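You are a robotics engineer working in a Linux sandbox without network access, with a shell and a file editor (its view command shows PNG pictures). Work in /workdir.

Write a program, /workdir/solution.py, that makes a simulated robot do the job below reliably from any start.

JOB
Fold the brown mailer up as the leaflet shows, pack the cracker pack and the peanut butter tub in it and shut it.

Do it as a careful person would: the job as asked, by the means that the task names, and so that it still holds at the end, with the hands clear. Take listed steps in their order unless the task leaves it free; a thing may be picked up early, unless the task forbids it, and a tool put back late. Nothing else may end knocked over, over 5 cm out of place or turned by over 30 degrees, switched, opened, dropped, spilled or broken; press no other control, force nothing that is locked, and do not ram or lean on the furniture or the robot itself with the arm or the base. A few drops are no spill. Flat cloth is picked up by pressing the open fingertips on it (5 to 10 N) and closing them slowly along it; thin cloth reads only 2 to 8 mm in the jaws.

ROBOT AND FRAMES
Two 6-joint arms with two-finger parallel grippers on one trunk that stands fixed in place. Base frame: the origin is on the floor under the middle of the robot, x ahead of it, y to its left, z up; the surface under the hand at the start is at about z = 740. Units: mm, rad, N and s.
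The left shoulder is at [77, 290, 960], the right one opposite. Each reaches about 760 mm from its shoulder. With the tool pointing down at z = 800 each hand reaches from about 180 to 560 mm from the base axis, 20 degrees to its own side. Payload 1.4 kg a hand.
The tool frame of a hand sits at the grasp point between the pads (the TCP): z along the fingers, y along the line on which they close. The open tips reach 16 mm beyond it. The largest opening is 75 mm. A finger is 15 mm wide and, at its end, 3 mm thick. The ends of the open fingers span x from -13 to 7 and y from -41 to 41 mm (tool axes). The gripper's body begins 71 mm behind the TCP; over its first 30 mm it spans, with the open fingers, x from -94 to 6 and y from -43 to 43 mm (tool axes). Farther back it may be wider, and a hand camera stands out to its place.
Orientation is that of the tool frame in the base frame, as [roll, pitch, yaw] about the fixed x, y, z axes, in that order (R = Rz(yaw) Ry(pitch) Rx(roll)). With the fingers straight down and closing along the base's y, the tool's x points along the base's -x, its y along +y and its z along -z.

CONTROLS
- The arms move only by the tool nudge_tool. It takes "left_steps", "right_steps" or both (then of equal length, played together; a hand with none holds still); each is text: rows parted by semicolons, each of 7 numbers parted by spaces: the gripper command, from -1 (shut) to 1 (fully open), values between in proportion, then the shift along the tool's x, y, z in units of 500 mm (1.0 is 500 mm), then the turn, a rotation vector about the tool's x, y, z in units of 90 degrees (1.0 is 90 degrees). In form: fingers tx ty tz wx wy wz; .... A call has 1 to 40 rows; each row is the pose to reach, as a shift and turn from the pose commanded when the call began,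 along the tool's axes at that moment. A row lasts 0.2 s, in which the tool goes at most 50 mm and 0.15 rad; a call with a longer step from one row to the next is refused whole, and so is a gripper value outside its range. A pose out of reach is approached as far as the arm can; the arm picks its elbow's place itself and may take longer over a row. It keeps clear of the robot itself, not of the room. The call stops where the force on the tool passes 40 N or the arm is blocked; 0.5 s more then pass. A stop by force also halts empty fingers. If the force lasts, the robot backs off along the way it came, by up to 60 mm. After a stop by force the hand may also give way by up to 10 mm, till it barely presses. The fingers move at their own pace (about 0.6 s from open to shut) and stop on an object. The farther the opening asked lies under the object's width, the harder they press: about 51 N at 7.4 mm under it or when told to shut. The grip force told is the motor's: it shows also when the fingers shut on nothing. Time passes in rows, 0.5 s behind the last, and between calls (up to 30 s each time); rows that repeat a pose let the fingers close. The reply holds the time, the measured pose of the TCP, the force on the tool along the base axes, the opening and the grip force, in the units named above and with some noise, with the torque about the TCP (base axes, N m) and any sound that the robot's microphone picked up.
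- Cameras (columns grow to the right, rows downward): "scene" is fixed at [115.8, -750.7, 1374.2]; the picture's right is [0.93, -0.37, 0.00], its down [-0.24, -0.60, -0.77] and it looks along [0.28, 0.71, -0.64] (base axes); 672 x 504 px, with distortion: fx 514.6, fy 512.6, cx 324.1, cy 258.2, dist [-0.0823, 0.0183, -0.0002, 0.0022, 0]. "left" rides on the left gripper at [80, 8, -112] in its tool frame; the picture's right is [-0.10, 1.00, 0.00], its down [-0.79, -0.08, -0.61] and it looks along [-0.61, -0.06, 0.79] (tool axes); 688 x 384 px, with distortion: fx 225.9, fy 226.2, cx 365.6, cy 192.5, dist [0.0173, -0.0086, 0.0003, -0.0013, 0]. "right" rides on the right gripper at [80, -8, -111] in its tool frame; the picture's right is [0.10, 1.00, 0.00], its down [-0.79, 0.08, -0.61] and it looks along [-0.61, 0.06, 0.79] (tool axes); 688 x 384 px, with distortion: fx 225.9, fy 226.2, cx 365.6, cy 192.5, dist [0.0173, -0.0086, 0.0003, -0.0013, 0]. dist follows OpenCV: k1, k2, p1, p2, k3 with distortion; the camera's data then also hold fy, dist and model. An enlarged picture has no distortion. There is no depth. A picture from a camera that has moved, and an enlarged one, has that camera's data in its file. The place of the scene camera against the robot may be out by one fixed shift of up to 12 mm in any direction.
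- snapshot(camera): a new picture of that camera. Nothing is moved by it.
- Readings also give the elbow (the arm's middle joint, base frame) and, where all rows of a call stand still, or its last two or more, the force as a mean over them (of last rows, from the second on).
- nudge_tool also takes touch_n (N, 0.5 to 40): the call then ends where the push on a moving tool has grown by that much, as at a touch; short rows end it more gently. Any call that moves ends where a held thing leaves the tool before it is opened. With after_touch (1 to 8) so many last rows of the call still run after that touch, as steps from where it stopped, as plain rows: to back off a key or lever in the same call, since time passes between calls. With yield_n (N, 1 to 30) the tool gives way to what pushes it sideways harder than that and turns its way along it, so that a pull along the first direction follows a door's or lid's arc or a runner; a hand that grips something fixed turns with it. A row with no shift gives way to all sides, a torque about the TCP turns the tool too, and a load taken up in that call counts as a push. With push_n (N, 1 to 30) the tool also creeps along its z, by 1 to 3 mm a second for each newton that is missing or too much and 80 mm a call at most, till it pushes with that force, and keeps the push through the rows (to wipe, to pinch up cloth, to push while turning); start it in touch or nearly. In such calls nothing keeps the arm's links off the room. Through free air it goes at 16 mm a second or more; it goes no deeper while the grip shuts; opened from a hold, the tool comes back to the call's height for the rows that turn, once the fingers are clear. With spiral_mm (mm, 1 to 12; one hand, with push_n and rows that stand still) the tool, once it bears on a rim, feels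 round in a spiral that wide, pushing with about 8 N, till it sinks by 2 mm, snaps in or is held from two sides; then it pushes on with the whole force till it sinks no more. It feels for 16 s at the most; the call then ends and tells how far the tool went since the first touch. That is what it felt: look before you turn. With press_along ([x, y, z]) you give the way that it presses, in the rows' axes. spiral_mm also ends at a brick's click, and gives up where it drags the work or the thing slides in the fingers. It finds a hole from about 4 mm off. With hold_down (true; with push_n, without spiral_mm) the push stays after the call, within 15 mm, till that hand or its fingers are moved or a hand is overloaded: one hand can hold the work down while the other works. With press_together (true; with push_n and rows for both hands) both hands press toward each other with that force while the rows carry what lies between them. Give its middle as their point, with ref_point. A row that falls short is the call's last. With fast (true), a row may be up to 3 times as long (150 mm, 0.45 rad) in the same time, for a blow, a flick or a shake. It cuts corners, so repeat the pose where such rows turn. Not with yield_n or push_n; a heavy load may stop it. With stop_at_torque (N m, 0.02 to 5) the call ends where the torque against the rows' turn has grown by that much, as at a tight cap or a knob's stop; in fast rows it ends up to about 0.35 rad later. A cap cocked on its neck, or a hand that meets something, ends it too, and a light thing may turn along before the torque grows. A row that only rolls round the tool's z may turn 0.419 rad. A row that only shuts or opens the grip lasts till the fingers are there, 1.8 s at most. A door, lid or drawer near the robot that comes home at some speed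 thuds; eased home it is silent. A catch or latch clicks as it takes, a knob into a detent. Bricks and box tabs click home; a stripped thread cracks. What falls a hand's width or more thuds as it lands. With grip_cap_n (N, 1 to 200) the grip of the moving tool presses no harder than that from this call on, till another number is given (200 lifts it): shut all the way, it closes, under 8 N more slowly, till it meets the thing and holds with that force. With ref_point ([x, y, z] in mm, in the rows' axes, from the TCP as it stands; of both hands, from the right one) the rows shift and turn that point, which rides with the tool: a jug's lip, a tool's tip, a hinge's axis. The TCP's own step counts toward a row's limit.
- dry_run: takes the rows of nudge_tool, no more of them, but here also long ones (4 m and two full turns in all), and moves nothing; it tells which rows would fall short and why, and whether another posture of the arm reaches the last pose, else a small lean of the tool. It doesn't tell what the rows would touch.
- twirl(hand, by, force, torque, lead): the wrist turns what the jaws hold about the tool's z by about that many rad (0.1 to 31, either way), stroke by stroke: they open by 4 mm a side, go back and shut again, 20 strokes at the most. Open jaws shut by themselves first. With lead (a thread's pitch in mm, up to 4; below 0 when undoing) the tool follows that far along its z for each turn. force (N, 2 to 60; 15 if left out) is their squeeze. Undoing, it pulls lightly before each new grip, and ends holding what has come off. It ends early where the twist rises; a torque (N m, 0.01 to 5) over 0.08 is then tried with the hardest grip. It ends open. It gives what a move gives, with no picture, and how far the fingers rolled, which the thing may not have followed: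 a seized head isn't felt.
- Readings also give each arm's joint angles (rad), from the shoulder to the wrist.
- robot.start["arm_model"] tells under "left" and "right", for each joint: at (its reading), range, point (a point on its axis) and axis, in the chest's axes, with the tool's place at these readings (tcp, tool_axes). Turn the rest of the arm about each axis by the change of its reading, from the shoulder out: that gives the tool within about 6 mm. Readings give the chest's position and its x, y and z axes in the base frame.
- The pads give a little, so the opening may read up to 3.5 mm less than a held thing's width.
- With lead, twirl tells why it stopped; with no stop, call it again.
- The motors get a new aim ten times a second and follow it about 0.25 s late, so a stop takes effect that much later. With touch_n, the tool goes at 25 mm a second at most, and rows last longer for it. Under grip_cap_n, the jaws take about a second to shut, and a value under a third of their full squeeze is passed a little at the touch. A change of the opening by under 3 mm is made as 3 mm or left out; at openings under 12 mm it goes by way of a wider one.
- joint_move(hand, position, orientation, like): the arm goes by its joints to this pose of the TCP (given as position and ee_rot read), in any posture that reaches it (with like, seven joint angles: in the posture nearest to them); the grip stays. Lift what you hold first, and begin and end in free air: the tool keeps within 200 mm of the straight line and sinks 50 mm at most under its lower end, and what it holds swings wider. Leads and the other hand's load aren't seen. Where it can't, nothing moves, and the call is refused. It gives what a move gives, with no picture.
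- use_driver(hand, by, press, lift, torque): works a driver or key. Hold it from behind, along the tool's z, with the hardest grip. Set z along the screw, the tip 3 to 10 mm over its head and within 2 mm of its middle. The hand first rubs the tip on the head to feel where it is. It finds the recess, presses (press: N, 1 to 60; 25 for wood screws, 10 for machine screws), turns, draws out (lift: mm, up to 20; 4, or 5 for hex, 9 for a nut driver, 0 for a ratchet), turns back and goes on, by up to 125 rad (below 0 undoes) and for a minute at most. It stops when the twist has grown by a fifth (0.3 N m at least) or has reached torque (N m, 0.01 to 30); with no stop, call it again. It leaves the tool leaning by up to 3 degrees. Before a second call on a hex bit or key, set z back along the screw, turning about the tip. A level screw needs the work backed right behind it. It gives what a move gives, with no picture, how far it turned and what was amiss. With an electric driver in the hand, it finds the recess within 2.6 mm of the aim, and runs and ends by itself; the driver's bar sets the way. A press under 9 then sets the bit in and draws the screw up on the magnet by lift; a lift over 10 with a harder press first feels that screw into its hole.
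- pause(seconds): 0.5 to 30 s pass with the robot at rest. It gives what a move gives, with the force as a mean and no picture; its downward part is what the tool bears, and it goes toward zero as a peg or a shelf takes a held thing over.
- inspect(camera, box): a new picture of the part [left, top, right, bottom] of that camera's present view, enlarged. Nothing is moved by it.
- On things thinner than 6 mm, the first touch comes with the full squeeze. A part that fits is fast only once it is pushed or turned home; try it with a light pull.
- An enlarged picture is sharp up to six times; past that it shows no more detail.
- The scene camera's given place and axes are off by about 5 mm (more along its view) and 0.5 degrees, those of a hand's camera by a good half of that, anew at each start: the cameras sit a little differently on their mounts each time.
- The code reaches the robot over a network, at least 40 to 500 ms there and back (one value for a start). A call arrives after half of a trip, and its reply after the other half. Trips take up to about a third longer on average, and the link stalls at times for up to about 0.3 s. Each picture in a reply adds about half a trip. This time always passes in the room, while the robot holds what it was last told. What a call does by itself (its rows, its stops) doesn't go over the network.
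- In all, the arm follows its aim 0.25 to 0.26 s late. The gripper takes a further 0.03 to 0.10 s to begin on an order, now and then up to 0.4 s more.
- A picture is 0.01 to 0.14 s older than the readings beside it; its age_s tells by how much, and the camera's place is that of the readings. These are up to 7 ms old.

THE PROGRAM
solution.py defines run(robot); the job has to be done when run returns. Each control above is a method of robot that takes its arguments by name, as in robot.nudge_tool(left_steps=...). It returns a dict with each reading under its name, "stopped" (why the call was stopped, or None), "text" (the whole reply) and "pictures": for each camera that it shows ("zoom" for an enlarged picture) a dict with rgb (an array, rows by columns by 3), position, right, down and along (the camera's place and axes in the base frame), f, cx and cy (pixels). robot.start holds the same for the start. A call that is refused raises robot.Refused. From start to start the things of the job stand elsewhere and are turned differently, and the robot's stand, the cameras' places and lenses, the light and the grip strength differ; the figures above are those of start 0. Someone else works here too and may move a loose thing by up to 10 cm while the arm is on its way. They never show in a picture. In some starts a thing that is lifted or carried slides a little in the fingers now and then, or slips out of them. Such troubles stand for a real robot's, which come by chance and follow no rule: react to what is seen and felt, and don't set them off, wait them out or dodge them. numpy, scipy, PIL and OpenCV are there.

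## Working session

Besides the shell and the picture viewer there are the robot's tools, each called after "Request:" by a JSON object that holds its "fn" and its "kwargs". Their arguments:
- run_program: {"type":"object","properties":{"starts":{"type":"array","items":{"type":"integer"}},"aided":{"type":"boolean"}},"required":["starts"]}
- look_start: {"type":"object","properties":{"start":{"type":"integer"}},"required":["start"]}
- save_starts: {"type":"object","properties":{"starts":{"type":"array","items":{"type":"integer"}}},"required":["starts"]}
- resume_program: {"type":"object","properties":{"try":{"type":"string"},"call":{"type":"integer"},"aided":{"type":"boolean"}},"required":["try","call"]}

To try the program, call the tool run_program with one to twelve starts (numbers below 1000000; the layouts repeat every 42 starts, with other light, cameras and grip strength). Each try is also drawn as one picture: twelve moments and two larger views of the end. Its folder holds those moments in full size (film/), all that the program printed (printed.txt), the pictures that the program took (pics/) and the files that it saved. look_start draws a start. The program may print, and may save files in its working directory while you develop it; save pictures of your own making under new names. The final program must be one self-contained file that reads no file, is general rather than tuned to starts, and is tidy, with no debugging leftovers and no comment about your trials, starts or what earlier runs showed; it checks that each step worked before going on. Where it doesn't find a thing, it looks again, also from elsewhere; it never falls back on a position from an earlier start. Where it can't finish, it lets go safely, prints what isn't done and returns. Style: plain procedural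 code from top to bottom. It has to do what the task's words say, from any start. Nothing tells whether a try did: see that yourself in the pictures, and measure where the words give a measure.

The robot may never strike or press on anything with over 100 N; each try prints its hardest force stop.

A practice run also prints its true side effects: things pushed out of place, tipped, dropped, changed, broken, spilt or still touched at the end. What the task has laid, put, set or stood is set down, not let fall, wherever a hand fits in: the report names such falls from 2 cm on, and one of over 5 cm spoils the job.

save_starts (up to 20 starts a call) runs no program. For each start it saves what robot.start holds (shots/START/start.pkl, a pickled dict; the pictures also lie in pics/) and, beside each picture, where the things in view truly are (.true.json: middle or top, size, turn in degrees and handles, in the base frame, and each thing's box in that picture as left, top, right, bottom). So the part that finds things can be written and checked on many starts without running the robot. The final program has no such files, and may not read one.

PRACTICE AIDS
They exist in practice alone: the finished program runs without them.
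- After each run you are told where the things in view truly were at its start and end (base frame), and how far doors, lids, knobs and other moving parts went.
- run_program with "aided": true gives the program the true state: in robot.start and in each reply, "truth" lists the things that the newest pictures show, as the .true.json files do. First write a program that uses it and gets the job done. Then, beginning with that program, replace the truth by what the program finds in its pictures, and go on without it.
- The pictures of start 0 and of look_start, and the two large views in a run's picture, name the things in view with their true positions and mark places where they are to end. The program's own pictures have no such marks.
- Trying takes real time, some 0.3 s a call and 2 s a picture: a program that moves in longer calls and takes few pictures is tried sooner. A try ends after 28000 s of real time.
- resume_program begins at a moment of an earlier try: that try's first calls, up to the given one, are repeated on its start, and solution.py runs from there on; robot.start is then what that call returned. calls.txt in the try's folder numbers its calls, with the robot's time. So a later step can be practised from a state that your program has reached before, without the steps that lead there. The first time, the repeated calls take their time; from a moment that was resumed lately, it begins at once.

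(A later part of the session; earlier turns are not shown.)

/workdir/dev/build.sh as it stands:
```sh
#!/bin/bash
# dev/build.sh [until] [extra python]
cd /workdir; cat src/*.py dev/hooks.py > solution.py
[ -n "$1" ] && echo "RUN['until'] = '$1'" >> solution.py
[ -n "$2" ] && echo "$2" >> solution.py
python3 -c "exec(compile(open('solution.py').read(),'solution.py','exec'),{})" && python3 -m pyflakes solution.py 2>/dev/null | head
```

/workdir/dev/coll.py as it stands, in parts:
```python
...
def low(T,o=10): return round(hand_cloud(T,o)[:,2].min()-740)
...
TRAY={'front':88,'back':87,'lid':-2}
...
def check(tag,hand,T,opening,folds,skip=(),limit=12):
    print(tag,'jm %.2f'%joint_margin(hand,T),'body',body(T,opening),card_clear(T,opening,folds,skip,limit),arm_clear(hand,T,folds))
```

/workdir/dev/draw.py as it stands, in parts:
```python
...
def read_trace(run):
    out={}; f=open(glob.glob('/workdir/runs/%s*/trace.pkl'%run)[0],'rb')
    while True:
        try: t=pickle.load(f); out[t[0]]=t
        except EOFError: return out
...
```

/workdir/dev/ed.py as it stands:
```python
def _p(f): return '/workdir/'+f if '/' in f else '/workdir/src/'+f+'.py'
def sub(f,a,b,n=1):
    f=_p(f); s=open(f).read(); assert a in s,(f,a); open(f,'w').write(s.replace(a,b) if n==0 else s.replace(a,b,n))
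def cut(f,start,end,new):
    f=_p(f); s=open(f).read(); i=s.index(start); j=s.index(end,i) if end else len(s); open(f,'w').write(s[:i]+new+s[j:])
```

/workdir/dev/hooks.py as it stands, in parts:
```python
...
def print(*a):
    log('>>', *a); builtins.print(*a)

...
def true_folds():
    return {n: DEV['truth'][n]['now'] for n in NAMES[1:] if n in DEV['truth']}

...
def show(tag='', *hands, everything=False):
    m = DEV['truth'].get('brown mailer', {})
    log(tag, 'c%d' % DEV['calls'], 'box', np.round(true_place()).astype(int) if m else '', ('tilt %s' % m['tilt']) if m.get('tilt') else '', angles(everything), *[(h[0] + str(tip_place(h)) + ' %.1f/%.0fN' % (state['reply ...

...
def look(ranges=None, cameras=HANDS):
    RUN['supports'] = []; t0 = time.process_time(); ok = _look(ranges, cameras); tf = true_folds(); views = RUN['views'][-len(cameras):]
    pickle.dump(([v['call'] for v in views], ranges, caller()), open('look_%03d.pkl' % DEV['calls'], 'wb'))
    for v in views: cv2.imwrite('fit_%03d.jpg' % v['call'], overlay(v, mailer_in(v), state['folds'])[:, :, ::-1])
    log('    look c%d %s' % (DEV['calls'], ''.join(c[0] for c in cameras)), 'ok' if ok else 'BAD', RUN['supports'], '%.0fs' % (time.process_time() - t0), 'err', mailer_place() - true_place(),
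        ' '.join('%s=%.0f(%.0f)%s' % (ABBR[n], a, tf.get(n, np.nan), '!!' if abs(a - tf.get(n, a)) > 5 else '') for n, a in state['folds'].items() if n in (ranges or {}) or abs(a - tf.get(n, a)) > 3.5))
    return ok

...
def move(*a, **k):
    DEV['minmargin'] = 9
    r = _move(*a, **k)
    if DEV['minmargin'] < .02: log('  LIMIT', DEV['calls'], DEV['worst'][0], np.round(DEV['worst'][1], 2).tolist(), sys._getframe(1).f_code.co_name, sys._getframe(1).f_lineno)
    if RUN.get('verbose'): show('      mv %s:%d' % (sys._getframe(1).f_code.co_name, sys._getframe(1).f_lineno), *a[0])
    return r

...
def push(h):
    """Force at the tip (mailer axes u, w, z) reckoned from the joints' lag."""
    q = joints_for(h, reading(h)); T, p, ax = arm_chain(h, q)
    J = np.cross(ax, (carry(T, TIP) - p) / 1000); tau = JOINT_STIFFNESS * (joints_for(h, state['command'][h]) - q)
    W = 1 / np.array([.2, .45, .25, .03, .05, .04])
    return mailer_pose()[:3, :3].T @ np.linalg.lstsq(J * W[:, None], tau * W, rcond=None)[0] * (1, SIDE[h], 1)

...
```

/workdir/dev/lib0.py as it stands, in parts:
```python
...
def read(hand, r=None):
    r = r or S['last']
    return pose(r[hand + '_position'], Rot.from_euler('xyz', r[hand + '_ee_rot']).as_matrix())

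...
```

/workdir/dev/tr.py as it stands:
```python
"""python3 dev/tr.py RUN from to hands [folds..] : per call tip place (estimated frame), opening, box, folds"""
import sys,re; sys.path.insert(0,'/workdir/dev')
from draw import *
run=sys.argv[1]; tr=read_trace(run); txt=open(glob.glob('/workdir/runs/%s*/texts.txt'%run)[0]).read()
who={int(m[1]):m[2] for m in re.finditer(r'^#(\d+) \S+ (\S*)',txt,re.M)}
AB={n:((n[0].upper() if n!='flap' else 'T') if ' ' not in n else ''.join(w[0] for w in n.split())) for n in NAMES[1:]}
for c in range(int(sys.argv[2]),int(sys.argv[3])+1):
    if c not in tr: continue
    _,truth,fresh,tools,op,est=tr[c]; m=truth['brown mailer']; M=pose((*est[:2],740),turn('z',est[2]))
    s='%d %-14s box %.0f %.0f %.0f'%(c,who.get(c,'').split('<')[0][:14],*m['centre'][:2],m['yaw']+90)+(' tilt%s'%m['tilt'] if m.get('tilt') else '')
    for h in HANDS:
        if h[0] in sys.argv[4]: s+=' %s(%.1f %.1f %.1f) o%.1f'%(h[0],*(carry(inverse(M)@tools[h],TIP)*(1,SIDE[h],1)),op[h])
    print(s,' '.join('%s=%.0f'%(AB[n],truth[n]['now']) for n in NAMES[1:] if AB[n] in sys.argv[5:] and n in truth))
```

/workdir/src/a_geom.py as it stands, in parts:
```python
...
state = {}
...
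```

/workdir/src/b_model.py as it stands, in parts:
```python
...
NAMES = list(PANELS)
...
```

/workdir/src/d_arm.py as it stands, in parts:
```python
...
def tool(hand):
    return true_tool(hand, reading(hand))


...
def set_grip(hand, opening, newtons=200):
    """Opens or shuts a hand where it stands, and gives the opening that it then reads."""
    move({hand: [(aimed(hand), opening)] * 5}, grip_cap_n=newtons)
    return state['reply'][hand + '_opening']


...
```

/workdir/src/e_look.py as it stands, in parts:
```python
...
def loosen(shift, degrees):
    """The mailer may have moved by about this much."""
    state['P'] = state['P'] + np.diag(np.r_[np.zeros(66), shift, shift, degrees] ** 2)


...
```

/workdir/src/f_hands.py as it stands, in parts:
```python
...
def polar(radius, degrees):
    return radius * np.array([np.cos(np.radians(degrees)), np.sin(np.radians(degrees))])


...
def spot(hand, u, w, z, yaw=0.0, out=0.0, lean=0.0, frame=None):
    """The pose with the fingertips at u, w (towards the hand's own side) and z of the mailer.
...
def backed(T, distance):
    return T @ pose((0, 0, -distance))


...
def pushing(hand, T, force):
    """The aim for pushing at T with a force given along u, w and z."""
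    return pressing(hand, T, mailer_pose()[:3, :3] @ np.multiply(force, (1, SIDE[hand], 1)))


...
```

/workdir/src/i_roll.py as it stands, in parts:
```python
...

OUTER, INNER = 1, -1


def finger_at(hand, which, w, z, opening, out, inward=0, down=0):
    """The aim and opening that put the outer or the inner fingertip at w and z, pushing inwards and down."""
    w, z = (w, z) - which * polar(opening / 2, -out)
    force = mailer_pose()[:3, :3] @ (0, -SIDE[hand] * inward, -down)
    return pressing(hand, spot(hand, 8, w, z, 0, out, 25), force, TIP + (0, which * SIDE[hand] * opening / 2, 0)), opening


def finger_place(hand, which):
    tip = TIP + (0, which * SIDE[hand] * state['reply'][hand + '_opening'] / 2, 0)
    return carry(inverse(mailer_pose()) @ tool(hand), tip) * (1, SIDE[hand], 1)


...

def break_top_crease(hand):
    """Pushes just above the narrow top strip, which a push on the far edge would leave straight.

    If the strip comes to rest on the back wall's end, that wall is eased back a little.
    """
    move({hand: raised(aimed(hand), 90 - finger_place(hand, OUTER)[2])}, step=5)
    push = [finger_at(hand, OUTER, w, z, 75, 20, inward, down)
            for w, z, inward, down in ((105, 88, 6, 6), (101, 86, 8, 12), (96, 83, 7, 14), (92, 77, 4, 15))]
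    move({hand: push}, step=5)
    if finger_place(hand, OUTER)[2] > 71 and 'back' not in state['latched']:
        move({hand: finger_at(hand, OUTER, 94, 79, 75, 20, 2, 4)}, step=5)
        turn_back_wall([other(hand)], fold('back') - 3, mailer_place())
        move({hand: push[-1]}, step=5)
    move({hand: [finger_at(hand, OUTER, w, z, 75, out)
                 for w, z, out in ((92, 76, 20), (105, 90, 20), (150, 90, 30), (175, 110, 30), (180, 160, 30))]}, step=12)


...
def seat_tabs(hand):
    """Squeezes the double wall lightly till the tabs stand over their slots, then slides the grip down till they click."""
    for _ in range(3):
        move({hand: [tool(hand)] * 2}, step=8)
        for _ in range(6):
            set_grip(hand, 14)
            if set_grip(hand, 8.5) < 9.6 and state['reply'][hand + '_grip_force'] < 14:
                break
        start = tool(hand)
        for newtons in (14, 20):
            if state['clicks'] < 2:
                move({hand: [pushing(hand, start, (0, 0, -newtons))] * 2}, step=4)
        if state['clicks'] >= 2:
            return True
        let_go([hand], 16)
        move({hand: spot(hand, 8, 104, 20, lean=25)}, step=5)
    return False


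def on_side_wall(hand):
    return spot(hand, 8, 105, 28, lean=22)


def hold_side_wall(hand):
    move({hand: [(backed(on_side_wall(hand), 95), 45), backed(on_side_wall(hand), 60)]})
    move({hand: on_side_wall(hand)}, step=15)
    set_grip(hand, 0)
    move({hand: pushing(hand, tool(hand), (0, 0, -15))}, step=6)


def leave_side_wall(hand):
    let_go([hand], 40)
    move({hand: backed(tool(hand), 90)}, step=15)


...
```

Request:
{"fn": "resume_program", "kwargs": {"try": "085_start4", "call": 185, "aided": true}}

```text
start 4: the program ran to its end; ended at 528 s after 76 calls; force stops 0; side effects: none; picture: runs/087_start4/film.png
truly, at the start (base frame, mm): brown mailer middle [376.0, 96.0, 741.0], turned -98.0 degrees; cracker pack middle [528.0, -313.0, 749.0], turned 111.0 degrees; brown mailer inside top [380.0, 96.0, 743.0], turned -98.0 degrees; peanut butter tub middle [520.0, 369.0, 752.0], turned -90.0 degrees; brown mailer left outer wall middle [395.0, 238.0, 741.0], turned to 0.0 degrees (shut 90.0, open 0.0); brown mailer left front ear middle [295.0, 244.0, 741.0], turned to -0.0 degrees (shut 90.0, open 0.0); brown mailer front wall middle [276.0, 110.0, 741.0], turned to 0.0 degrees (shut 90.0, open 0.0); brown mailer left wall top middle [401.0, 275.0, 741.0], turned to 0.0 degrees (shut 90.0, open 0.0); brown mailer left back ear middle [493.0, 216.0, 741.0], turned to 0.0 degrees (shut 90.0, open 0.0); brown mailer left inner wall middle [406.0, 312.0, 741.0], turned to 0.0 degrees (shut 90.0, open 0.0); brown mailer back wall middle [476.0, 82.0, 741.0], turned to -0.0 degrees (shut 90.0, open 0.0); brown mailer right front ear middle [258.0, -24.0, 741.0], turned to -0.0 degrees (shut 90.0, open 0.0); brown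 mailer right outer wall middle [356.0, -46.0, 741.0], turned to 0.0 degrees (shut 90.0, open 0.0); brown mailer left lid wing middle [592.0, 190.0, 741.0], turned to 0.0 degrees (shut 90.0, open 0.0); brown mailer lid middle [574.0, 69.0, 741.0], turned to 0.0 degrees (shut 90.0, open 0.0); brown mailer right back ear middle [456.0, -51.0, 741.0], turned to 0.0 degrees (shut 90.0, open 0.0)
truly, at the end (base frame, mm): brown mailer middle [407.0, 17.0, 741.0], turned -83.0 degrees; cracker pack middle [433.0, -381.0, 749.0], turned -90.0 degrees; brown mailer inside top [411.0, 18.0, 743.0], turned -83.0 degrees; peanut butter tub middle [520.0, 369.0, 752.0], turned -90.0 degrees; brown mailer left inner wall middle [382.0, 234.0, 742.0], turned to -0.1 degrees (shut 90.0, open 0.0); brown mailer left wall top middle [386.0, 197.0, 742.0], turned to 0.1 degrees (shut 90.0, open 0.0); brown mailer left lid wing middle [474.0, 149.0, 876.0], turned to 0.1 degrees (shut 90.0, open 0.0); brown mailer left front ear middle [356.0, 118.0, 776.0], turned to 88.6 degrees (shut 90.0, open 0.0); brown mailer left outer wall middle [390.0, 159.0, 742.0], turned to 0.3 degrees (shut 90.0, open 0.0); brown mailer right wall top middle [419.0, -87.0, 811.0], turned to 75.6 degrees (shut 90.0, open 0.0); brown mailer right front ear middle [381.0, -92.0, 776.0], turned to 89.6 degrees (shut 90.0, open 0.0); brown mailer right lid wing middle [485.0, -91.0, 878.0], turned to 40.0 degrees (shut 90.0, open 0.0); brown mailer left back ear middle [435.0, 129.0, 778.0], turned to 84.7 degrees (shut 90.0, open 0.0); brown mailer right outer wall middle [420.0, -90.0, 776.0], turned to 89.8 degrees (shut 90.0, open 0.0); brown mailer right inner wall middle [419.0, -83.0, 778.0], turned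 to 103.6 degrees (shut 90.0, open 0.0); brown mailer right back ear middle [459.0, -82.0, 778.0], turned to 90.1 degrees (shut 90.0, open 0.0)
truly, parts that move: brown mailer left outer wall turns from 90 (shut) to 0 (open) degrees: 0 at the start, 0 to 3.8 on the way, 0.3 at the end; brown mailer left front ear turns from 90 (shut) to 0 (open) degrees: -0 at the start, -0 to 88.8 on the way, 88.6 at the end; brown mailer front wall turns from 90 (shut) to 0 (open) degrees: 0 at the start, 0 to 88.9 on the way, 86.7 at the end; brown mailer left wall top turns from 90 (shut) to 0 (open) degrees: 0 at the start, 0 to 0.1 on the way, 0.1 at the end; brown mailer left back ear turns from 90 (shut) to 0 (open) degrees: 0 at the start, 0 to 93.6 on the way, 84.7 at the end; brown mailer left inner wall turns from 90 (shut) to 0 (open) degrees: 0 at the start, -0.1 to 0 on the way, -0.1 at the end; brown mailer back wall turns from 90 (shut) to 0 (open) degrees: -0 at the start, -0 to 87.8 on the way, 83.4 at the end; brown mailer right front ear turns from 90 (shut) to 0 (open) degrees: -0 at the start, -0 to 90.3 on the way, 89.6 at the end
Not done: the tabs of the right wall did not click into their slots
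```

```bash
cd /workdir; cat runs/087_start4/log.txt | cut -c1-170; python3 dev/tr.py 087_start4 193 215 r ro rt ri F B
```

```text
RESUMED /workdir/runs/085_start4/mark_185.pkl
  raise_side right c190 box [390  15   0]  ro=90 rt=10 ri=7
  break_top_crease right c193 box [384  20  -4]  lbe=93 rt=52 ri=2
  STOP 195 roll_inner_wall<roll_side in row 37 (right hand): the held thing left the tool; the commanded pose
  roll_inner_wall right c196 box [411  18   8]  lbe=85 rt=74 ri=98
  STOP 198 set_grip<seat_tabs in row 1 (right hand): the held thing left the tool; the commanded pose 
  seat_tabs right -> False c252 box [409  18   7]  F=87 ri=106
  leave_side_wall right c255 box [409  18   7]  B=88
>> Not done: the tabs of the right wall did not click into their slots
193 break_top_crea box 384 20 -4 r(6.8 146.4 176.3) o74.6 F=89 B=86 ro=90 rt=52 ri=2
194 roll_inner_wal box 384 20 -4 r(9.6 207.0 101.1) o39.6 F=89 B=86 ro=50 rt=52 ri=2
195 roll_inner_wal box 413 18 8 tilt1 r(23.3 103.4 31.2) o19.1 F=89 B=86 ro=89 rt=74 ri=98
196 roll_inner_wal box 411 18 8 r(22.1 103.4 30.7) o19.1 F=89 B=86 ro=89 rt=74 ri=98
197 seat_tabs      box 411 18 8 r(21.9 103.3 30.4) o19.1 F=89 B=86 ro=89 rt=74 ri=98
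198 set_grip       box 414 19 8 tilt1 r(24.7 104.1 31.4) o12.5 F=89 B=86 ro=90 rt=69 ri=111
199 set_grip       box 411 19 8 r(21.9 103.8 30.5) o12.5 F=89 B=86 ro=90 rt=70 ri=110
200 set_grip       box 411 19 8 r(21.8 103.9 30.3) o12.5 F=89 B=86 ro=90 rt=70 ri=110
201 set_grip       box 411 19 8 r(22.0 104.2 30.5) o11.6 F=89 B=86 ro=90 rt=69 ri=111
202 set_grip       box 412 18 8 r(21.6 104.8 30.5) o11.6 F=89 B=86 ro=90 rt=68 ri=112
203 set_grip       box 412 18 8 r(21.3 104.7 30.5) o11.6 F=89 B=86 ro=90 rt=68 ri=112
204 set_grip       box 412 18 9 r(20.5 105.0 30.4) o13.2 F=89 B=86 ro=90 rt=69 ri=110
205 set_grip       box 411 18 8 r(19.6 105.5 31.0) o11.2 F=89 B=86 ro=90 rt=68 ri=112
206 set_grip       box 411 18 8 r(19.2 105.4 30.7) o12.5 F=89 B=86 ro=90 rt=69 ri=111
207 set_grip       box 411 18 8 r(19.2 105.5 30.9) o11.6 F=89 B=86 ro=90 rt=69 ri=111
208 set_grip       box 412 18 8 r(18.8 104.9 30.9) o13.5 F=89 B=86 ro=90 rt=69 ri=110
209 set_grip       box 412 18 8 r(19.1 105.4 31.2) o11.6 F=89 B=86 ro=90 rt=69 ri=111
210 set_grip       box 412 18 9 r(18.8 104.5 30.8) o14.5 F=89 B=86 ro=90 rt=69 ri=108
211 set_grip       box 412 19 8 r(19.1 105.4 31.2) o11.6 F=89 B=86 ro=90 rt=68 ri=112
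212 seat_tabs      box 412 19 8 r(14.9 105.2 28.1) o11.2 F=89 B=86 ro=90 rt=68 ri=112
213 seat_tabs      box 412 19 8 r(12.2 105.6 25.9) o10.9 F=89 B=86 ro=90 rt=68 ri=112
214 let_go         box 412 18 8 r(17.9 104.5 30.7) o10.6 F=89 B=86 ro=90 rt=68 ri=112
215 let_go         box 412 18 8 r(16.7 104.0 30.6) o15.8 F=89 B=86 ro=90 rt=70 ri=105
```

```bash
cd /workdir; cat > dev/x1.py <<'E'
def roll_inner_wall(hand):
    move({hand: [finger_at(hand, INNER, 200, 165, 40, 35), finger_at(hand, INNER, 190, 111, 40, 35)]}, step=20)
    W = np.array((
        (140, 112, 60, 35, 0), (107, 119, 70, 35, 0), (75, 110, 75, 35, 1), (55, 92, 75, 30, 2), (48, 72, 75, 25, 2),
        (51, 52, 68, 15, 3), (59, 36, 57, 5, 3), (68, 26, 46, 0, 3), (77, 20, 36, 0, 3), (85, 18, 27, 0, 0),
        (92, 18, 19, 0, -2)), float)
    W = [W[i] if f == 0 else (W[i] + W[i + 1]) / 2 for i in range(len(W)) for f in ((0, .5) if 4 <= i < 8 else (0,))]
    for w, z, opening, out, down in W:
        move({hand: [finger_at(hand, INNER, w, z, opening, out, down=down)]}, step=7)
        f = true_folds(); a, b = f[hand + ' outer'], f[hand + ' outer'] + f[hand + ' top']
        C = (108.3, 1.5) + polar(69, a) + polar(6.8, b); p = finger_place(hand, INNER)[1:] - C
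        show('wp %d %d in %s r %.0f ang %.0f/%.0f out %s F %s' % (w, z, finger_place(hand, INNER), np.linalg.norm(p), np.degrees(np.arctan2(p[1], p[0])) % 360, b + f[hand + ' inner'], finger_place(hand, OUTER), push(hand)))
    raise SystemExit
E
dev/build.sh "" "$(cat dev/x1.py)"
```

```text
(no output)
```

Request:
{"fn": "resume_program", "kwargs": {"try": "085_start4", "call": 185, "aided": true}}

```text
start 4: the program ran to its end; ended at 422 s after 26 calls; force stops 0; side effects: taster left back ear is still touched; taster right side is still touched; taster right inner is still touched; picture: runs/088_start4/film.png
truly, at the start (base frame, mm): brown mailer middle [376.0, 96.0, 741.0], turned -98.0 degrees; cracker pack middle [528.0, -313.0, 749.0], turned 111.0 degrees; brown mailer inside top [380.0, 96.0, 743.0], turned -98.0 degrees; peanut butter tub middle [520.0, 369.0, 752.0], turned -90.0 degrees; brown mailer left outer wall middle [395.0, 238.0, 741.0], turned to 0.0 degrees (shut 90.0, open 0.0); brown mailer left front ear middle [295.0, 244.0, 741.0], turned to -0.0 degrees (shut 90.0, open 0.0); brown mailer front wall middle [276.0, 110.0, 741.0], turned to 0.0 degrees (shut 90.0, open 0.0); brown mailer left wall top middle [401.0, 275.0, 741.0], turned to 0.0 degrees (shut 90.0, open 0.0); brown mailer left back ear middle [493.0, 216.0, 741.0], turned to 0.0 degrees (shut 90.0, open 0.0); brown mailer left inner wall middle [406.0, 312.0, 741.0], turned to 0.0 degrees (shut 90.0, open 0.0); brown mailer back wall middle [476.0, 82.0, 741.0], turned to -0.0 degrees (shut 90.0, open 0.0); brown mailer right front ear middle [258.0, -24.0, 741.0], turned to -0.0 degrees (shut 90.0, open 0.0); brown mailer right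 outer wall middle [356.0, -46.0, 741.0], turned to 0.0 degrees (shut 90.0, open 0.0); brown mailer left lid wing middle [592.0, 190.0, 741.0], turned to 0.0 degrees (shut 90.0, open 0.0); brown mailer lid middle [574.0, 69.0, 741.0], turned to 0.0 degrees (shut 90.0, open 0.0); brown mailer right back ear middle [456.0, -51.0, 741.0], turned to 0.0 degrees (shut 90.0, open 0.0)
truly, at the end (base frame, mm): brown mailer middle [390.0, 19.0, 742.0], turned -91.0 degrees; cracker pack middle [433.0, -381.0, 749.0], turned -90.0 degrees; peanut butter tub middle [520.0, 369.0, 752.0], turned -90.0 degrees; brown mailer right inner wall middle [388.0, -79.0, 779.0], turned to 97.6 degrees (shut 90.0, open 0.0); brown mailer right outer wall middle [388.0, -90.0, 777.0], turned to 89.4 degrees (shut 90.0, open 0.0); brown mailer left back ear middle [430.0, 122.0, 777.0], turned to 91.7 degrees (shut 90.0, open 0.0); brown mailer right front ear middle [351.0, -86.0, 776.0], turned to 90.1 degrees (shut 90.0, open 0.0); brown mailer right wall top middle [388.0, -87.0, 812.0], turned to 74.4 degrees (shut 90.0, open 0.0); brown mailer right back ear middle [427.0, -87.0, 777.0], turned to 90.0 degrees (shut 90.0, open 0.0); brown mailer left front ear middle [355.0, 125.0, 775.0], turned to 88.7 degrees (shut 90.0, open 0.0); brown mailer left outer wall middle [392.0, 161.0, 742.0], turned to 0.4 degrees (shut 90.0, open 0.0); brown mailer left wall top middle [393.0, 199.0, 742.0], turned to 0.1 degrees (shut 90.0, open 0.0); brown mailer left lid wing middle [468.0, 140.0, 876.0], turned to 0.1 degrees (shut 90.0, open 0.0); brown mailer back wall middle [459.0, 17.0, 776.0], turned to 86.4 degrees (shut 90.0, open 0.0); brown mailer front wall middle [323.0, 20.0,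 776.0], turned to 88.9 degrees (shut 90.0, open 0.0); brown mailer left inner wall middle [394.0, 237.0, 742.0], turned to -0.1 degrees (shut 90.0, open 0.0)
truly, parts that move: brown mailer left outer wall turns from 90 (shut) to 0 (open) degrees: 0 at the start, 0 to 4 on the way, 0.4 at the end; brown mailer left front ear turns from 90 (shut) to 0 (open) degrees: -0 at the start, -0 to 88.8 on the way, 88.7 at the end; brown mailer front wall turns from 90 (shut) to 0 (open) degrees: 0 at the start, 0 to 88.9 on the way, 88.9 at the end; brown mailer left wall top turns from 90 (shut) to 0 (open) degrees: 0 at the start, 0 to 0.1 on the way, 0.1 at the end; brown mailer left back ear turns from 90 (shut) to 0 (open) degrees: 0 at the start, 0 to 93.8 on the way, 91.7 at the end; brown mailer left inner wall turns from 90 (shut) to 0 (open) degrees: 0 at the start, -0.1 to 0 on the way, -0.1 at the end; brown mailer back wall turns from 90 (shut) to 0 (open) degrees: -0 at the start, -0 to 86.4 on the way, 86.4 at the end; brown mailer right front ear turns from 90 (shut) to 0 (open) degrees: -0 at the start, -0 to 90.3 on the way, 90.1 at the end
```

```bash
cd /workdir; cat runs/088_start4/log.txt | cut -c1-190
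```

```text
RESUMED /workdir/runs/085_start4/mark_185.pkl
  raise_side right c190 box [390  15   0]  ro=90 rt=10 ri=8
  break_top_crease right c193 box [384  20  -3]  lbe=94 rt=52 ri=2
wp 140 112 in [  8.5 141.2 114.5] r 55 ang 101/104 out [  8.8 190.1  80.4] F [ 1.  -1.5 -1.7] c195 box [384  20  -3]  ro=50
wp 107 119 in [  6.7 109.9 118.4] r 56 ang 118/120 out [  6.4 167.   78.6] F [ 0.4 -1.2 -1.1] c196 box [384  20  -4]  ro=64 rt=55
wp 75 110 in [  7.5  78.8 107.1] r 56 ang 141/144 out [  6.7 140.2  65.4] F [ 0.3 -1.  -1.2] c197 box [384  20  -4]  ro=73 rt=68
wp 55 92 in [ 7.1 60.6 88.4] r 56 ang 163/167 out [  6.4 125.5  52.4] F [ 0.4 -1.4 -2.9] c198 box [384  20  -4]  ro=80 rt=82 ri=5
wp 48 72 in [ 8.  51.9 70.5] r 54 ang 180/185 out [  7.5 119.5  39.9] F [ 0.5 -1.2 -3.3] c199 box [384  20  -4]  ro=86 rt=92 ri=7
wp 49 62 in [ 7.7 52.8 63.1] r 55 ang 188/192 out [  7.2 120.1  38.9] F [ 1.2 -1.6 -5.4] c200 box [384  20  -4]  ri=14
wp 51 52 in [ 9.7 60.5 52.8] r 49 ang 202/209 out [  6.8 125.7  36.2] F [ 1.3 -2.3 -6.6] c201 box [385  20  -3]  rt=85 ri=37 rw=3
  STOP 202 roll_inner_wall<roll_side in row 2 (right hand): the held thing left the tool; the commanded pose 
wp 55 44 in [16.3 68.8 45.5] r 44 ang 216/221 out [ 11.2 131.5  35.4] F [ 0.2  0.3 -0.3] c203 box [389  18  -1]  lbe=92 ri=48 rw=0
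wp 59 36 in [ 1.6 60.3 31.1] r 59 ang 222/227 out [  2.6 116.9  26.5] F [-0.7  1.1  0.3] c204 box [389  18  -1]  ro=88 rt=89 ri=50
wp 63 31 in [ 0.8 64.1 26.6] r 59 ang 228/233 out [  1.7 115.8  24.5] F [-0.7  1.2  0.7] c205 box [389  18  -1]  rt=92
wp 68 26 in [-0.1 69.2 20.9] r 59 ang 235/240 out [  0.8 115.1  21. ] F [-0.5  1.1  0.7] c206 box [389  18  -1]  rt=98 ri=53
wp 72 23 in [ 0.5 71.8 19.5] r 59 ang 238/242 out [  1.3 112.7  19.6] F [ 0.4  0.7 -1.7] c207 box [389  18  -1]  ri=55
wp 77 20 in [ 0.8 75.8 17.1] r 59 ang 243/246 out [  1.7 111.8  17. ] F [-0.2  1.  -0.6] c208 box [389  18  -1]  ri=58
wp 85 18 in [ 1.6 83.1 16.8] r 57 ang 250/252 out [  2.1 110.2  16.6] F [0.3 0.9 1.5] c209 box [389  18  -1]  rt=93 ri=70
  STOP 210 roll_inner_wall<roll_side in row 2 (right hand): the held thing left the tool; the commanded pose 
wp 92 18 in [ 2.6 91.  18.3] r 55 ang 258/261 out [  2.5 108.5  18.1] F [-0.1 -0.   0.1] c211 box [390  19  -1]  rt=74 ri=98
```

```bash
cd /workdir; cat > /tmp/t1.py <<'E'
exec(open('/workdir/dev/coll.py').read())
tr=read_trace('088_start4')
for c in range(196,211):
    _,truth,fresh,tools,op,est=tr[c]; m=truth['brown mailer']
    state['x'][66:]=np.array([m['centre'][0],m['centre'][1],m['yaw']+90])+(-8.5,-8.8,-1.4)
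    f={n:truth[n]['now'] for n in NAMES[1:] if n in truth}
    check(c,'right',tools['right'],op['right'],f,('floor','right outer','right top','right inner','right back ear','right front ear'),20)
E
python3 /tmp/t1.py; ls runs/088_start4/film runs/087_start4/film; python3 dev/draw.py 088_start4 201,203 rft 1.0
```

```text
196 jm 0.67 body 342 {} {}
197 jm 0.69 body 241 {'right wing': 14} {}
198 jm 0.73 body 237 {'lid': 6, 'flap': 7, 'right wing': 3} {}
199 jm 0.78 body 231 {'lid': 4, 'flap': 13, 'right wing': 1} {'motor:flap': 20}
200 jm 0.82 body 231 {'lid': 4, 'flap': 16, 'right wing': -1} {'motor:flap': 15}
201 jm 0.86 body 231 {'lid': 4, 'flap': 20, 'right wing': -1} {'motor:flap': 12}
202 jm 0.91 body 235 {'lid': 4, 'right wing': 5} {'motor:flap': 12}
203 jm 0.91 body 235 {'lid': 5, 'right wing': 6} {'motor:flap': 13}
204 jm 0.95 body 223 {'lid': 14, 'right wing': 10} {'motor:flap': 17}
205 jm 0.97 body 223 {'lid': 15, 'right wing': 11} {'motor:flap': 17}
206 jm 1.00 body 222 {'lid': 15, 'right wing': 11} {'motor:lid': 20, 'motor:flap': 17}
207 jm 1.00 body 223 {'lid': 13, 'right wing': 11} {'motor:lid': 19, 'motor:flap': 16}
208 jm 0.98 body 222 {'lid': 14, 'right wing': 11} {'motor:lid': 19, 'motor:flap': 17}
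209 jm 0.97 body 223 {'lid': 13, 'right wing': 11} {'motor:lid': 18, 'motor:flap': 16}
210 jm 0.97 body 224 {'lid': 14, 'right wing': 12} {'motor:lid': 19, 'motor:flap': 16}
runs/087_start4/film:
00_370s.png
01_394s.png
02_394s.png
03_415s.png
04_439s.png
05_439s.png
06_463s.png
07_463s.png
08_488s.png
09_515s.png
10_515s.png
11_528s.png

runs/088_start4/film:
00_370s.png
01_370s.png
02_394s.png
03_394s.png
04_394s.png
05_394s.png
06_416s.png
07_416s.png
08_416s.png
09_416s.png
10_422s.png
11_422s.png
```

View /tmp/a.png

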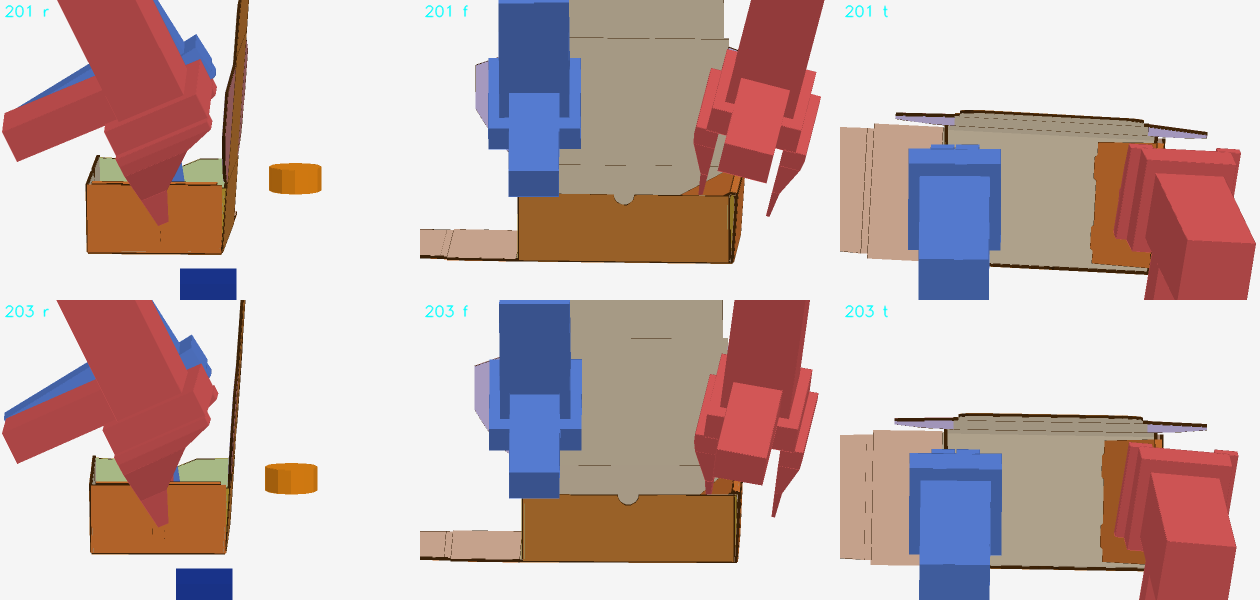

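```bash
cd /workdir; cat > /tmp/t1.py <<'E'
exec(open('/workdir/dev/coll.py').read())
def fa(hand, which, w, z, opening, out, u, lean):
    w, z = (w, z) - which * polar(opening / 2, -out)
    return spot(hand, u, w, z, 0, out, lean)
f=dict(TRAY,front=90,back=88,lid=0)
sk=('floor','right outer','right top','right inner','right back ear','right front ear')
for x,yaw in ((380,0),(362,0),(400,7),(375,-5)):
  state['x'][66:]=x,0,yaw; state['folds']=f
  for u,lean in ((8,25),(0,30)):
    print('--',x,yaw,u,lean)
    for w,z,o,out in ((75,110,75,35),(48,72,75,25),(59,36,57,5),(92,18,19,0)):
        check('   %d'%z,'right',fa('right',-1,w,z,o,out,u,lean),o,f,sk,30)
  for u,lean in ((8,22),(0,28)):
    for b in (95,40,0): check('  hold %d %d %d'%(u,lean,b),'right',backed(spot('right',u,105,28,lean=lean),b),45,f,sk,30)
E
python3 /tmp/t1.py
```

```text
-- 380 0 8 25
   110 jm 0.68 body 241 {'lid': 29, 'flap': 23, 'right wing': 23} {}
   72 jm 0.76 body 230 {'lid': 12, 'flap': 18, 'right wing': 11} {'motor:flap': 24}
   36 jm 0.94 body 226 {'lid': 11, 'right wing': 11} {'motor:flap': 13}
   18 jm 0.95 body 226 {'lid': 11, 'right wing': 11} {'motor:lid': 16, 'motor:flap': 12}
-- 380 0 0 30
   110 jm 0.56 body 220 {} {}
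   72 jm 0.64 body 211 {'lid': 26, 'flap': 30, 'right wing': 25} {}
   36 jm 0.83 body 211 {'front': 28, 'lid': 25, 'right wing': 25} {}
   18 jm 0.83 body 211 {'front': 20, 'lid': 26, 'right wing': 26} {}
  hold 8 22 95 jm 0.96 body 343 {} {}
  hold 8 22 40 jm 0.99 body 338 {'lid': 20, 'flap': 24, 'right wing': 20} {'motor:flap': 17}
  hold 8 22 0 jm 1.00 body 235 {'lid': 6, 'right wing': 6} {'motor:lid': 15, 'motor:flap': 5, 'link:flap': 21}
  hold 0 28 95 jm 0.85 body 321 {} {}
  hold 0 28 40 jm 0.84 body 207 {'front': 29} {}
  hold 0 28 0 jm 0.86 body 214 {'front': 28, 'lid': 22, 'right wing': 22} {}
-- 362 0 8 25
   110 jm 0.61 body 223 {'lid': 29, 'flap': 23, 'right wing': 23} {}
   72 jm 0.69 body 212 {'lid': 12, 'flap': 18, 'right wing': 11} {'motor:flap': 25}
   36 jm 0.87 body 208 {'lid': 11, 'right wing': 11} {'motor:flap': 13}
   18 jm 0.88 body 208 {'lid': 11, 'right wing': 11} {'motor:lid': 15, 'motor:flap': 12}
-- 362 0 0 30
   110 jm 0.49 body 202 {} {}
   72 jm 0.58 body 193 {'lid': 26, 'flap': 30, 'right wing': 25} {}
   36 jm 0.76 body 193 {'front': 28, 'lid': 25, 'right wing': 25} {}
   18 jm 0.77 body 193 {'front': 20, 'lid': 26, 'right wing': 26} {}
  hold 8 22 95 jm 0.96 body 325 {} {}
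  hold 8 22 40 jm 0.93 body 320 {'lid': 20, 'flap': 24, 'right wing': 20} {'motor:flap': 17}
  hold 8 22 0 jm 0.93 body 217 {'lid': 6, 'right wing': 6} {'motor:lid': 15, 'motor:flap': 5, 'link:flap': 21}
  hold 0 28 95 jm 0.80 body 303 {} {}
  hold 0 28 40 jm 0.78 body 189 {'front': 29} {}
  hold 0 28 0 jm 0.80 body 196 {'front': 28, 'lid': 22, 'right wing': 22} {}
-- 400 7 8 25
   110 jm 0.89 body 282 {'lid': 29, 'flap': 23, 'right wing': 23} {}
   72 jm 0.93 body 268 {'lid': 12, 'flap': 18, 'right wing': 11} {}
   36 jm 1.06 body 259 {'lid': 11, 'right wing': 11} {'motor:flap': 10}
   18 jm 1.06 body 257 {'lid': 11, 'right wing': 11} {'motor:lid': 13, 'motor:flap': 10}
-- 400 7 0 30
   110 jm 0.75 body 261 {} {}
   72 jm 0.80 body 248 {'lid': 26, 'flap': 30, 'right wing': 25} {}
   36 jm 0.92 body 241 {'front': 28, 'lid': 25, 'right wing': 25} {}
   18 jm 0.93 body 242 {'front': 20, 'lid': 26, 'right wing': 26} {}
  hold 8 22 95 jm 0.98 body 373 {} {}
  hold 8 22 40 jm 1.10 body 366 {'lid': 20, 'flap': 24, 'right wing': 20} {'motor:flap': 14}
  hold 8 22 0 jm 1.12 body 265 {'lid': 6, 'right wing': 6} {'motor:lid': 15, 'motor:flap': 2, 'link:flap': 19}
  hold 0 28 95 jm 0.92 body 351 {} {}
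  hold 0 28 40 jm 0.93 body 238 {'front': 29} {}
  hold 0 28 0 jm 0.96 body 245 {'front': 28, 'lid': 22, 'right wing': 22} {'motor:flap': 22}
-- 375 -5 8 25
   110 jm 0.58 body 223 {'lid': 29, 'flap': 23, 'right wing': 23} {}
   72 jm 0.69 body 213 {'lid': 12, 'flap': 18, 'right wing': 11} {'motor:flap': 25}
   36 jm 0.90 body 211 {'lid': 11, 'right wing': 11} {'motor:flap': 15}
   18 jm 0.91 body 211 {'lid': 11, 'right wing': 11} {'motor:lid': 16, 'motor:flap': 14}
-- 375 -5 0 30
   110 jm 0.47 body 201 {} {}
   72 jm 0.59 body 195 {'lid': 26, 'flap': 30, 'right wing': 25} {}
   36 jm 0.80 body 196 {'front': 28, 'lid': 25, 'right wing': 25} {}
   18 jm 0.81 body 196 {'front': 20, 'lid': 26, 'right wing': 26} {}
  hold 8 22 95 jm 0.93 body 327 {} {}
  hold 8 22 40 jm 0.96 body 320 {'lid': 20, 'flap': 24, 'right wing': 20} {'motor:flap': 19}
  hold 8 22 0 jm 0.96 body 219 {'lid': 6, 'right wing': 6} {'motor:lid': 16, 'motor:flap': 6, 'link:flap': 23}
  hold 0 28 95 jm 0.85 body 305 {} {}
  hold 0 28 40 jm 0.82 body 192 {'front': 29} {}
  hold 0 28 0 jm 0.84 body 198 {'front': 28, 'lid': 22, 'right wing': 22} {}
```

```bash
cd /workdir; cat > /tmp/e.py <<'E'
exec(open('/workdir/dev/ed.py').read())
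sub('i_roll',"OUTER, INNER = 1, -1\n",'''OUTER, INNER = 1, -1


def astride_side(hand, w, z, out=0.0):
    """Across the middle of a side, leaning well away from the upright lid."""
    return spot(hand, 1, w, z, 0, out, 29)
''')
sub('i_roll',"spot(hand, 8, w, z, 0, out, 25), force","astride_side(hand, w, z, out), force")
sub('i_roll',"spot(hand, 8, 104, 20, lean=25)","astride_side(hand, 104, 20)")
cut('i_roll',"def on_side_wall","def leave_side_wall",'''def hold_side_wall(hand):
    grasp = astride_side(hand, 105, 28)
    move({hand: [(backed(grasp, 95), 45), backed(grasp, 60)]})
    move({hand: grasp}, step=15)
    set_grip(hand, 0)
    move({hand: pushing(hand, tool(hand), (0, 0, -15))}, step=6)


''')
sub('i_roll',"""    break_top_crease(hand)
    roll_inner""","""    break_top_crease(hand)
    state['folds'] = {**state['folds'], hand + ' outer': 50.0, hand + ' top': 52.0, hand + ' inner': 3.0}
    loosen(6, 3)
    look(cameras=[hand])
    roll_inner""")
E
python3 /tmp/e.py; cat > /tmp/t1.py <<'E'
exec(open('/workdir/dev/coll.py').read())
f=dict(TRAY,front=90,back=88,lid=0)
for k in ('outer','top','inner'): f['right '+k]=0
for x in (362,398):
  state['x'][66:]=x,0,0; state['folds']=f
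  for w,z,out in ((280,90,40),(268,9,40),(234,9,40),(109,91,20),(180,160,30)):
    T=finger_at('right',OUTER,w,z,75,out)[0]; check('%d %d low %d'%(w,z,low(T,75)),'right',T,75,f,(),15)
E
python3 /tmp/t1.py; dev/build.sh "change_holder"
```

```text
280 90 low 86 jm 0.59 body 316 {} {}
268 9 low 5 jm 0.48 body 195 {'right inner': 11} {}
234 9 low 5 jm 0.43 body 195 {'right inner': 2} {}
109 91 low 87 jm 0.74 body 330 {} {}
180 160 low 156 jm 0.72 body 999 {} {}
280 90 low 86 jm 0.72 body 352 {} {}
268 9 low 5 jm 0.62 body 231 {'right inner': 11} {}
234 9 low 5 jm 0.58 body 231 {'right inner': 2} {}
109 91 low 87 jm 0.87 body 366 {} {}
180 160 low 156 jm 0.85 body 999 {} {}
```

Request:
{"fn": "resume_program", "kwargs": {"try": "085_start4", "call": 185, "aided": true}}

```text
start 4: the program ran to its end; ended at 453 s after 39 calls; force stops 0; side effects: none; picture: runs/089_start4/film.png
truly, at the start (base frame, mm): brown mailer middle [376.0, 96.0, 741.0], turned -98.0 degrees; cracker pack middle [528.0, -313.0, 749.0], turned 111.0 degrees; brown mailer inside top [380.0, 96.0, 743.0], turned -98.0 degrees; peanut butter tub middle [520.0, 369.0, 752.0], turned -90.0 degrees; brown mailer left outer wall middle [395.0, 238.0, 741.0], turned to 0.0 degrees (shut 90.0, open 0.0); brown mailer left front ear middle [295.0, 244.0, 741.0], turned to -0.0 degrees (shut 90.0, open 0.0); brown mailer front wall middle [276.0, 110.0, 741.0], turned to 0.0 degrees (shut 90.0, open 0.0); brown mailer left wall top middle [401.0, 275.0, 741.0], turned to 0.0 degrees (shut 90.0, open 0.0); brown mailer left back ear middle [493.0, 216.0, 741.0], turned to 0.0 degrees (shut 90.0, open 0.0); brown mailer left inner wall middle [406.0, 312.0, 741.0],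 turned to 0.0 degrees (shut 90.0, open 0.0); brown mailer back wall middle [476.0, 82.0, 741.0], turned to -0.0 degrees (shut 90.0, open 0.0); brown mailer right front ear middle [258.0, -24.0, 741.0], turned to -0.0 degrees (shut 90.0, open 0.0); brown mailer right outer wall middle [356.0, -46.0, 741.0], turned to 0.0 degrees (shut 90.0, open 0.0); brown mailer left lid wing middle [592.0, 190.0, 741.0], turned to 0.0 degrees (shut 90.0, open 0.0); brown mailer lid middle [574.0, 69.0, 741.0], turned to 0.0 degrees (shut 90.0, open 0.0); brown mailer right back ear middle [456.0, -51.0, 741.0], turned to 0.0 degrees (shut 90.0, open 0.0)
truly, at the end (base frame, mm): brown mailer middle [384.0, 24.0, 741.0], turned -95.0 degrees; cracker pack middle [433.0, -381.0, 749.0], turned -90.0 degrees; brown mailer inside top [388.0, 24.0, 743.0], turned -95.0 degrees; peanut butter tub middle [520.0, 369.0, 752.0], turned -90.0 degrees; brown mailer left inner wall middle [402.0, 242.0, 742.0], turned to -0.1 degrees (shut 90.0, open 0.0); brown mailer right lid wing middle [447.0, -105.0, 876.0], turned to 0.2 degrees (shut 90.0, open 0.0); brown mailer left wall top middle [399.0, 204.0, 742.0], turned to 0.1 degrees (shut 90.0, open 0.0); brown mailer left lid wing middle [468.0, 141.0, 876.0], turned to 0.1 degrees (shut 90.0, open 0.0); brown mailer left front ear middle [356.0, 132.0, 775.0], turned to 88.7 degrees (shut 90.0, open 0.0); brown mailer right wall top middle [375.0, -81.0, 811.0], turned to 82.1 degrees (shut 90.0, open 0.0); brown mailer left outer wall middle [396.0, 167.0, 742.0], turned to 0.2 degrees (shut 90.0, open 0.0); brown mailer right outer wall middle [375.0, -84.0, 776.0], turned to 89.6 degrees (shut 90.0, open 0.0); brown mailer right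 inner wall middle [376.0, -77.0, 777.0], turned to 97.3 degrees (shut 90.0, open 0.0); brown mailer left back ear middle [431.0, 124.0, 776.0], turned to 92.8 degrees (shut 90.0, open 0.0); brown mailer right back ear middle [413.0, -84.0, 776.0], turned to 89.6 degrees (shut 90.0, open 0.0); brown mailer front wall middle [317.0, 30.0, 776.0], turned to 89.0 degrees (shut 90.0, open 0.0)
truly, parts that move: brown mailer left outer wall turns from 90 (shut) to 0 (open) degrees: 0 at the start, 0 to 3.8 on the way, 0.2 at the end; brown mailer left front ear turns from 90 (shut) to 0 (open) degrees: -0 at the start, -0 to 88.8 on the way, 88.7 at the end; brown mailer front wall turns from 90 (shut) to 0 (open) degrees: 0 at the start, 0 to 89 on the way, 89 at the end; brown mailer left wall top turns from 90 (shut) to 0 (open) degrees: 0 at the start, 0 to 0.1 on the way, 0.1 at the end; brown mailer left back ear turns from 90 (shut) to 0 (open) degrees: 0 at the start, 0 to 95.4 on the way, 92.8 at the end; brown mailer left inner wall turns from 90 (shut) to 0 (open) degrees: 0 at the start, -0.1 to 0 on the way, -0.1 at the end; brown mailer back wall turns from 90 (shut) to 0 (open) degrees: -0 at the start, -0 to 86.9 on the way, 86.9 at the end; brown mailer right front ear turns from 90 (shut) to 0 (open) degrees: -0 at the start, -0 to 90.1 on the way, 89.6 at the end
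Not done: stopped after change_holder
```

```bash
cd /workdir; cat runs/089_start4/log.txt | cut -c1-170; python3 dev/tr.py 089_start4 186 208 r ro rt ri F B; python3 -c "
import cv2,glob,numpy as np
f=sorted(glob.glob('runs/089_start4/fit_*.jpg')); cv2.imwrite('/tmp/a.png',cv2.imread(f[0]))"
```

```text
RESUMED /workdir/runs/085_start4/mark_185.pkl
  raise_side right c190 box [390  15   0]  ro=90 rt=10 ri=8
  break_top_crease right c193 box [382  21  -4]  lbe=94 ro=88 rt=53 ri=3
    look c194 r ok [0.75] 1s err [-10.   -9.9  -1.4] ro=50(88)!!
  STOP 196 roll_inner_wall<roll_side in row 37 (right hand): the held thing left the tool; the commanded pose
  SOUND 197 heard: click, click
  roll_inner_wall right c197 box [384  24  -5]  ro=90 rt=80 ri=99
  seat_tabs right -> True c202 box [384  24  -5]  
  leave_side_wall right c205 box [384  24  -5]  
== roll_side right t=421 c205 box [384  24  -5]  F=89 B=87 lfe=89 lbe=95 rfe=90 rbe=90 ro=90 rt=81 ri=98
    look c208 r ok [0.71] 1s err [ -9.5 -10.4  -0.6] lbe=92(95)
  hold_side_wall right c212 box [384  24  -5]  
  leave_back_ears l c215 box [384  24  -5]  lbe=93
    look c218 l ok [0.77] 1s err [-9.2 -8.7 -0.3] L=-4(0)
== change_holder  t=441 c218 box [384  24  -5]  F=89 B=87 lfe=89 lbe=93 rfe=90 rbe=90 ro=90 rt=82 ri=98
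>> Not done: stopped after change_holder 
186 raise_side     box 391 15 1 tilt4 r(-31.0 155.8 130.2) o0.0 F=89 B=86 ro=0 rt=0 ri=-0
187 raise_side     box 391 15 1 tilt4 r(3.6 246.1 49.2) o74.6 F=89 B=86 ro=0 rt=0 ri=-0
188 raise_side     box 391 15 1 tilt4 r(1.2 206.7 33.3) o74.6 F=89 B=86 ro=-0 rt=0 ri=-0
189 raise_side     box 391 15 1 r(-0.4 205.7 40.0) o74.6 F=89 B=86 ro=8 rt=4 ri=3
190 raise_side     box 390 15 0 r(4.9 67.8 114.2) o74.9 F=89 B=86 ro=90 rt=10 ri=8
191 break_top_crea box 390 16 0 r(7.0 67.7 109.1) o74.9 F=89 B=86 ro=90 rt=13 ri=9
192 break_top_crea box 381 22 -5 r(-16.9 44.9 80.4) o74.2 F=89 B=86 ro=88 rt=98 ri=16
193 break_top_crea box 382 21 -4 r(-0.8 146.3 176.8) o74.6 F=89 B=86 ro=88 rt=53 ri=3
194 take_view      box 382 21 -4 r(-0.8 146.3 176.8) o74.6 F=89 B=86 ro=88 rt=53 ri=3
195 roll_inner_wal box 382 21 -4 r(3.1 206.6 101.2) o39.6 F=89 B=86 ro=49 rt=53 ri=3
196 roll_inner_wal box 386 22 -5 tilt1 r(1.3 100.5 23.3) o20.1 F=89 B=86 ro=89 rt=79 ri=90
197 roll_inner_wal box 384 24 -5 r(1.3 101.8 23.1) o19.1 F=89 B=87 ro=90 rt=80 ri=99
198 seat_tabs      box 384 24 -5 r(1.4 102.1 22.9) o19.1 F=89 B=87 ro=90 rt=80 ri=99
199 set_grip       box 384 24 -5 r(1.5 102.7 22.8) o14.2 F=89 B=87 ro=90 rt=80 ri=99
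200 set_grip       box 384 24 -5 r(1.3 103.2 23.0) o8.9 F=89 B=87 ro=90 rt=81 ri=100
201 set_grip       box 384 24 -5 r(1.3 103.1 23.0) o13.9 F=89 B=87 ro=90 rt=81 ri=98
202 set_grip       box 384 24 -5 r(1.3 103.0 23.0) o9.2 F=89 B=87 ro=90 rt=82 ri=99
203 let_go         box 384 24 -5 r(1.6 103.3 23.0) o9.2 F=89 B=87 ro=90 rt=82 ri=99
204 let_go         box 384 24 -5 r(1.4 104.2 22.0) o40.3 F=89 B=87 ro=90 rt=81 ri=98
205 leave_side_wal box 384 24 -5 r(-42.7 107.9 97.3) o40.3 F=89 B=87 ro=90 rt=81 ri=98
206 stand_back     box 384 24 -5 r(-29.5 154.2 128.6) o0.0 F=89 B=87 ro=90 rt=82 ri=98
207 resync         box 384 24 -5 r(-29.6 154.3 128.7) o0.0 F=89 B=87 ro=90 rt=82 ri=98
208 take_view      box 384 24 -5 r(-29.6 154.3 128.7) o0.0 F=89 B=87 ro=90 rt=82 ri=98
```

View /tmp/a.png

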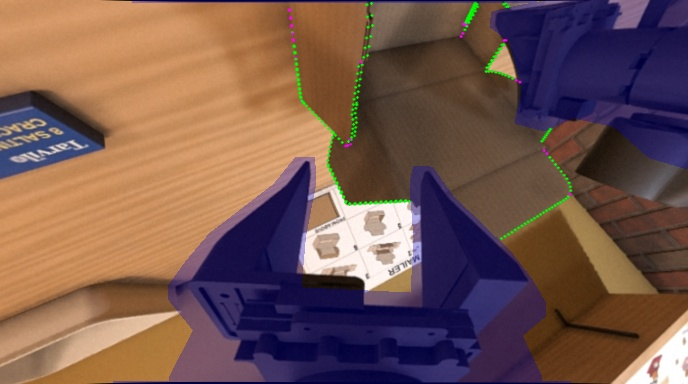

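```bash
cd /workdir
dev/build.sh
```

```text
(no output)
```

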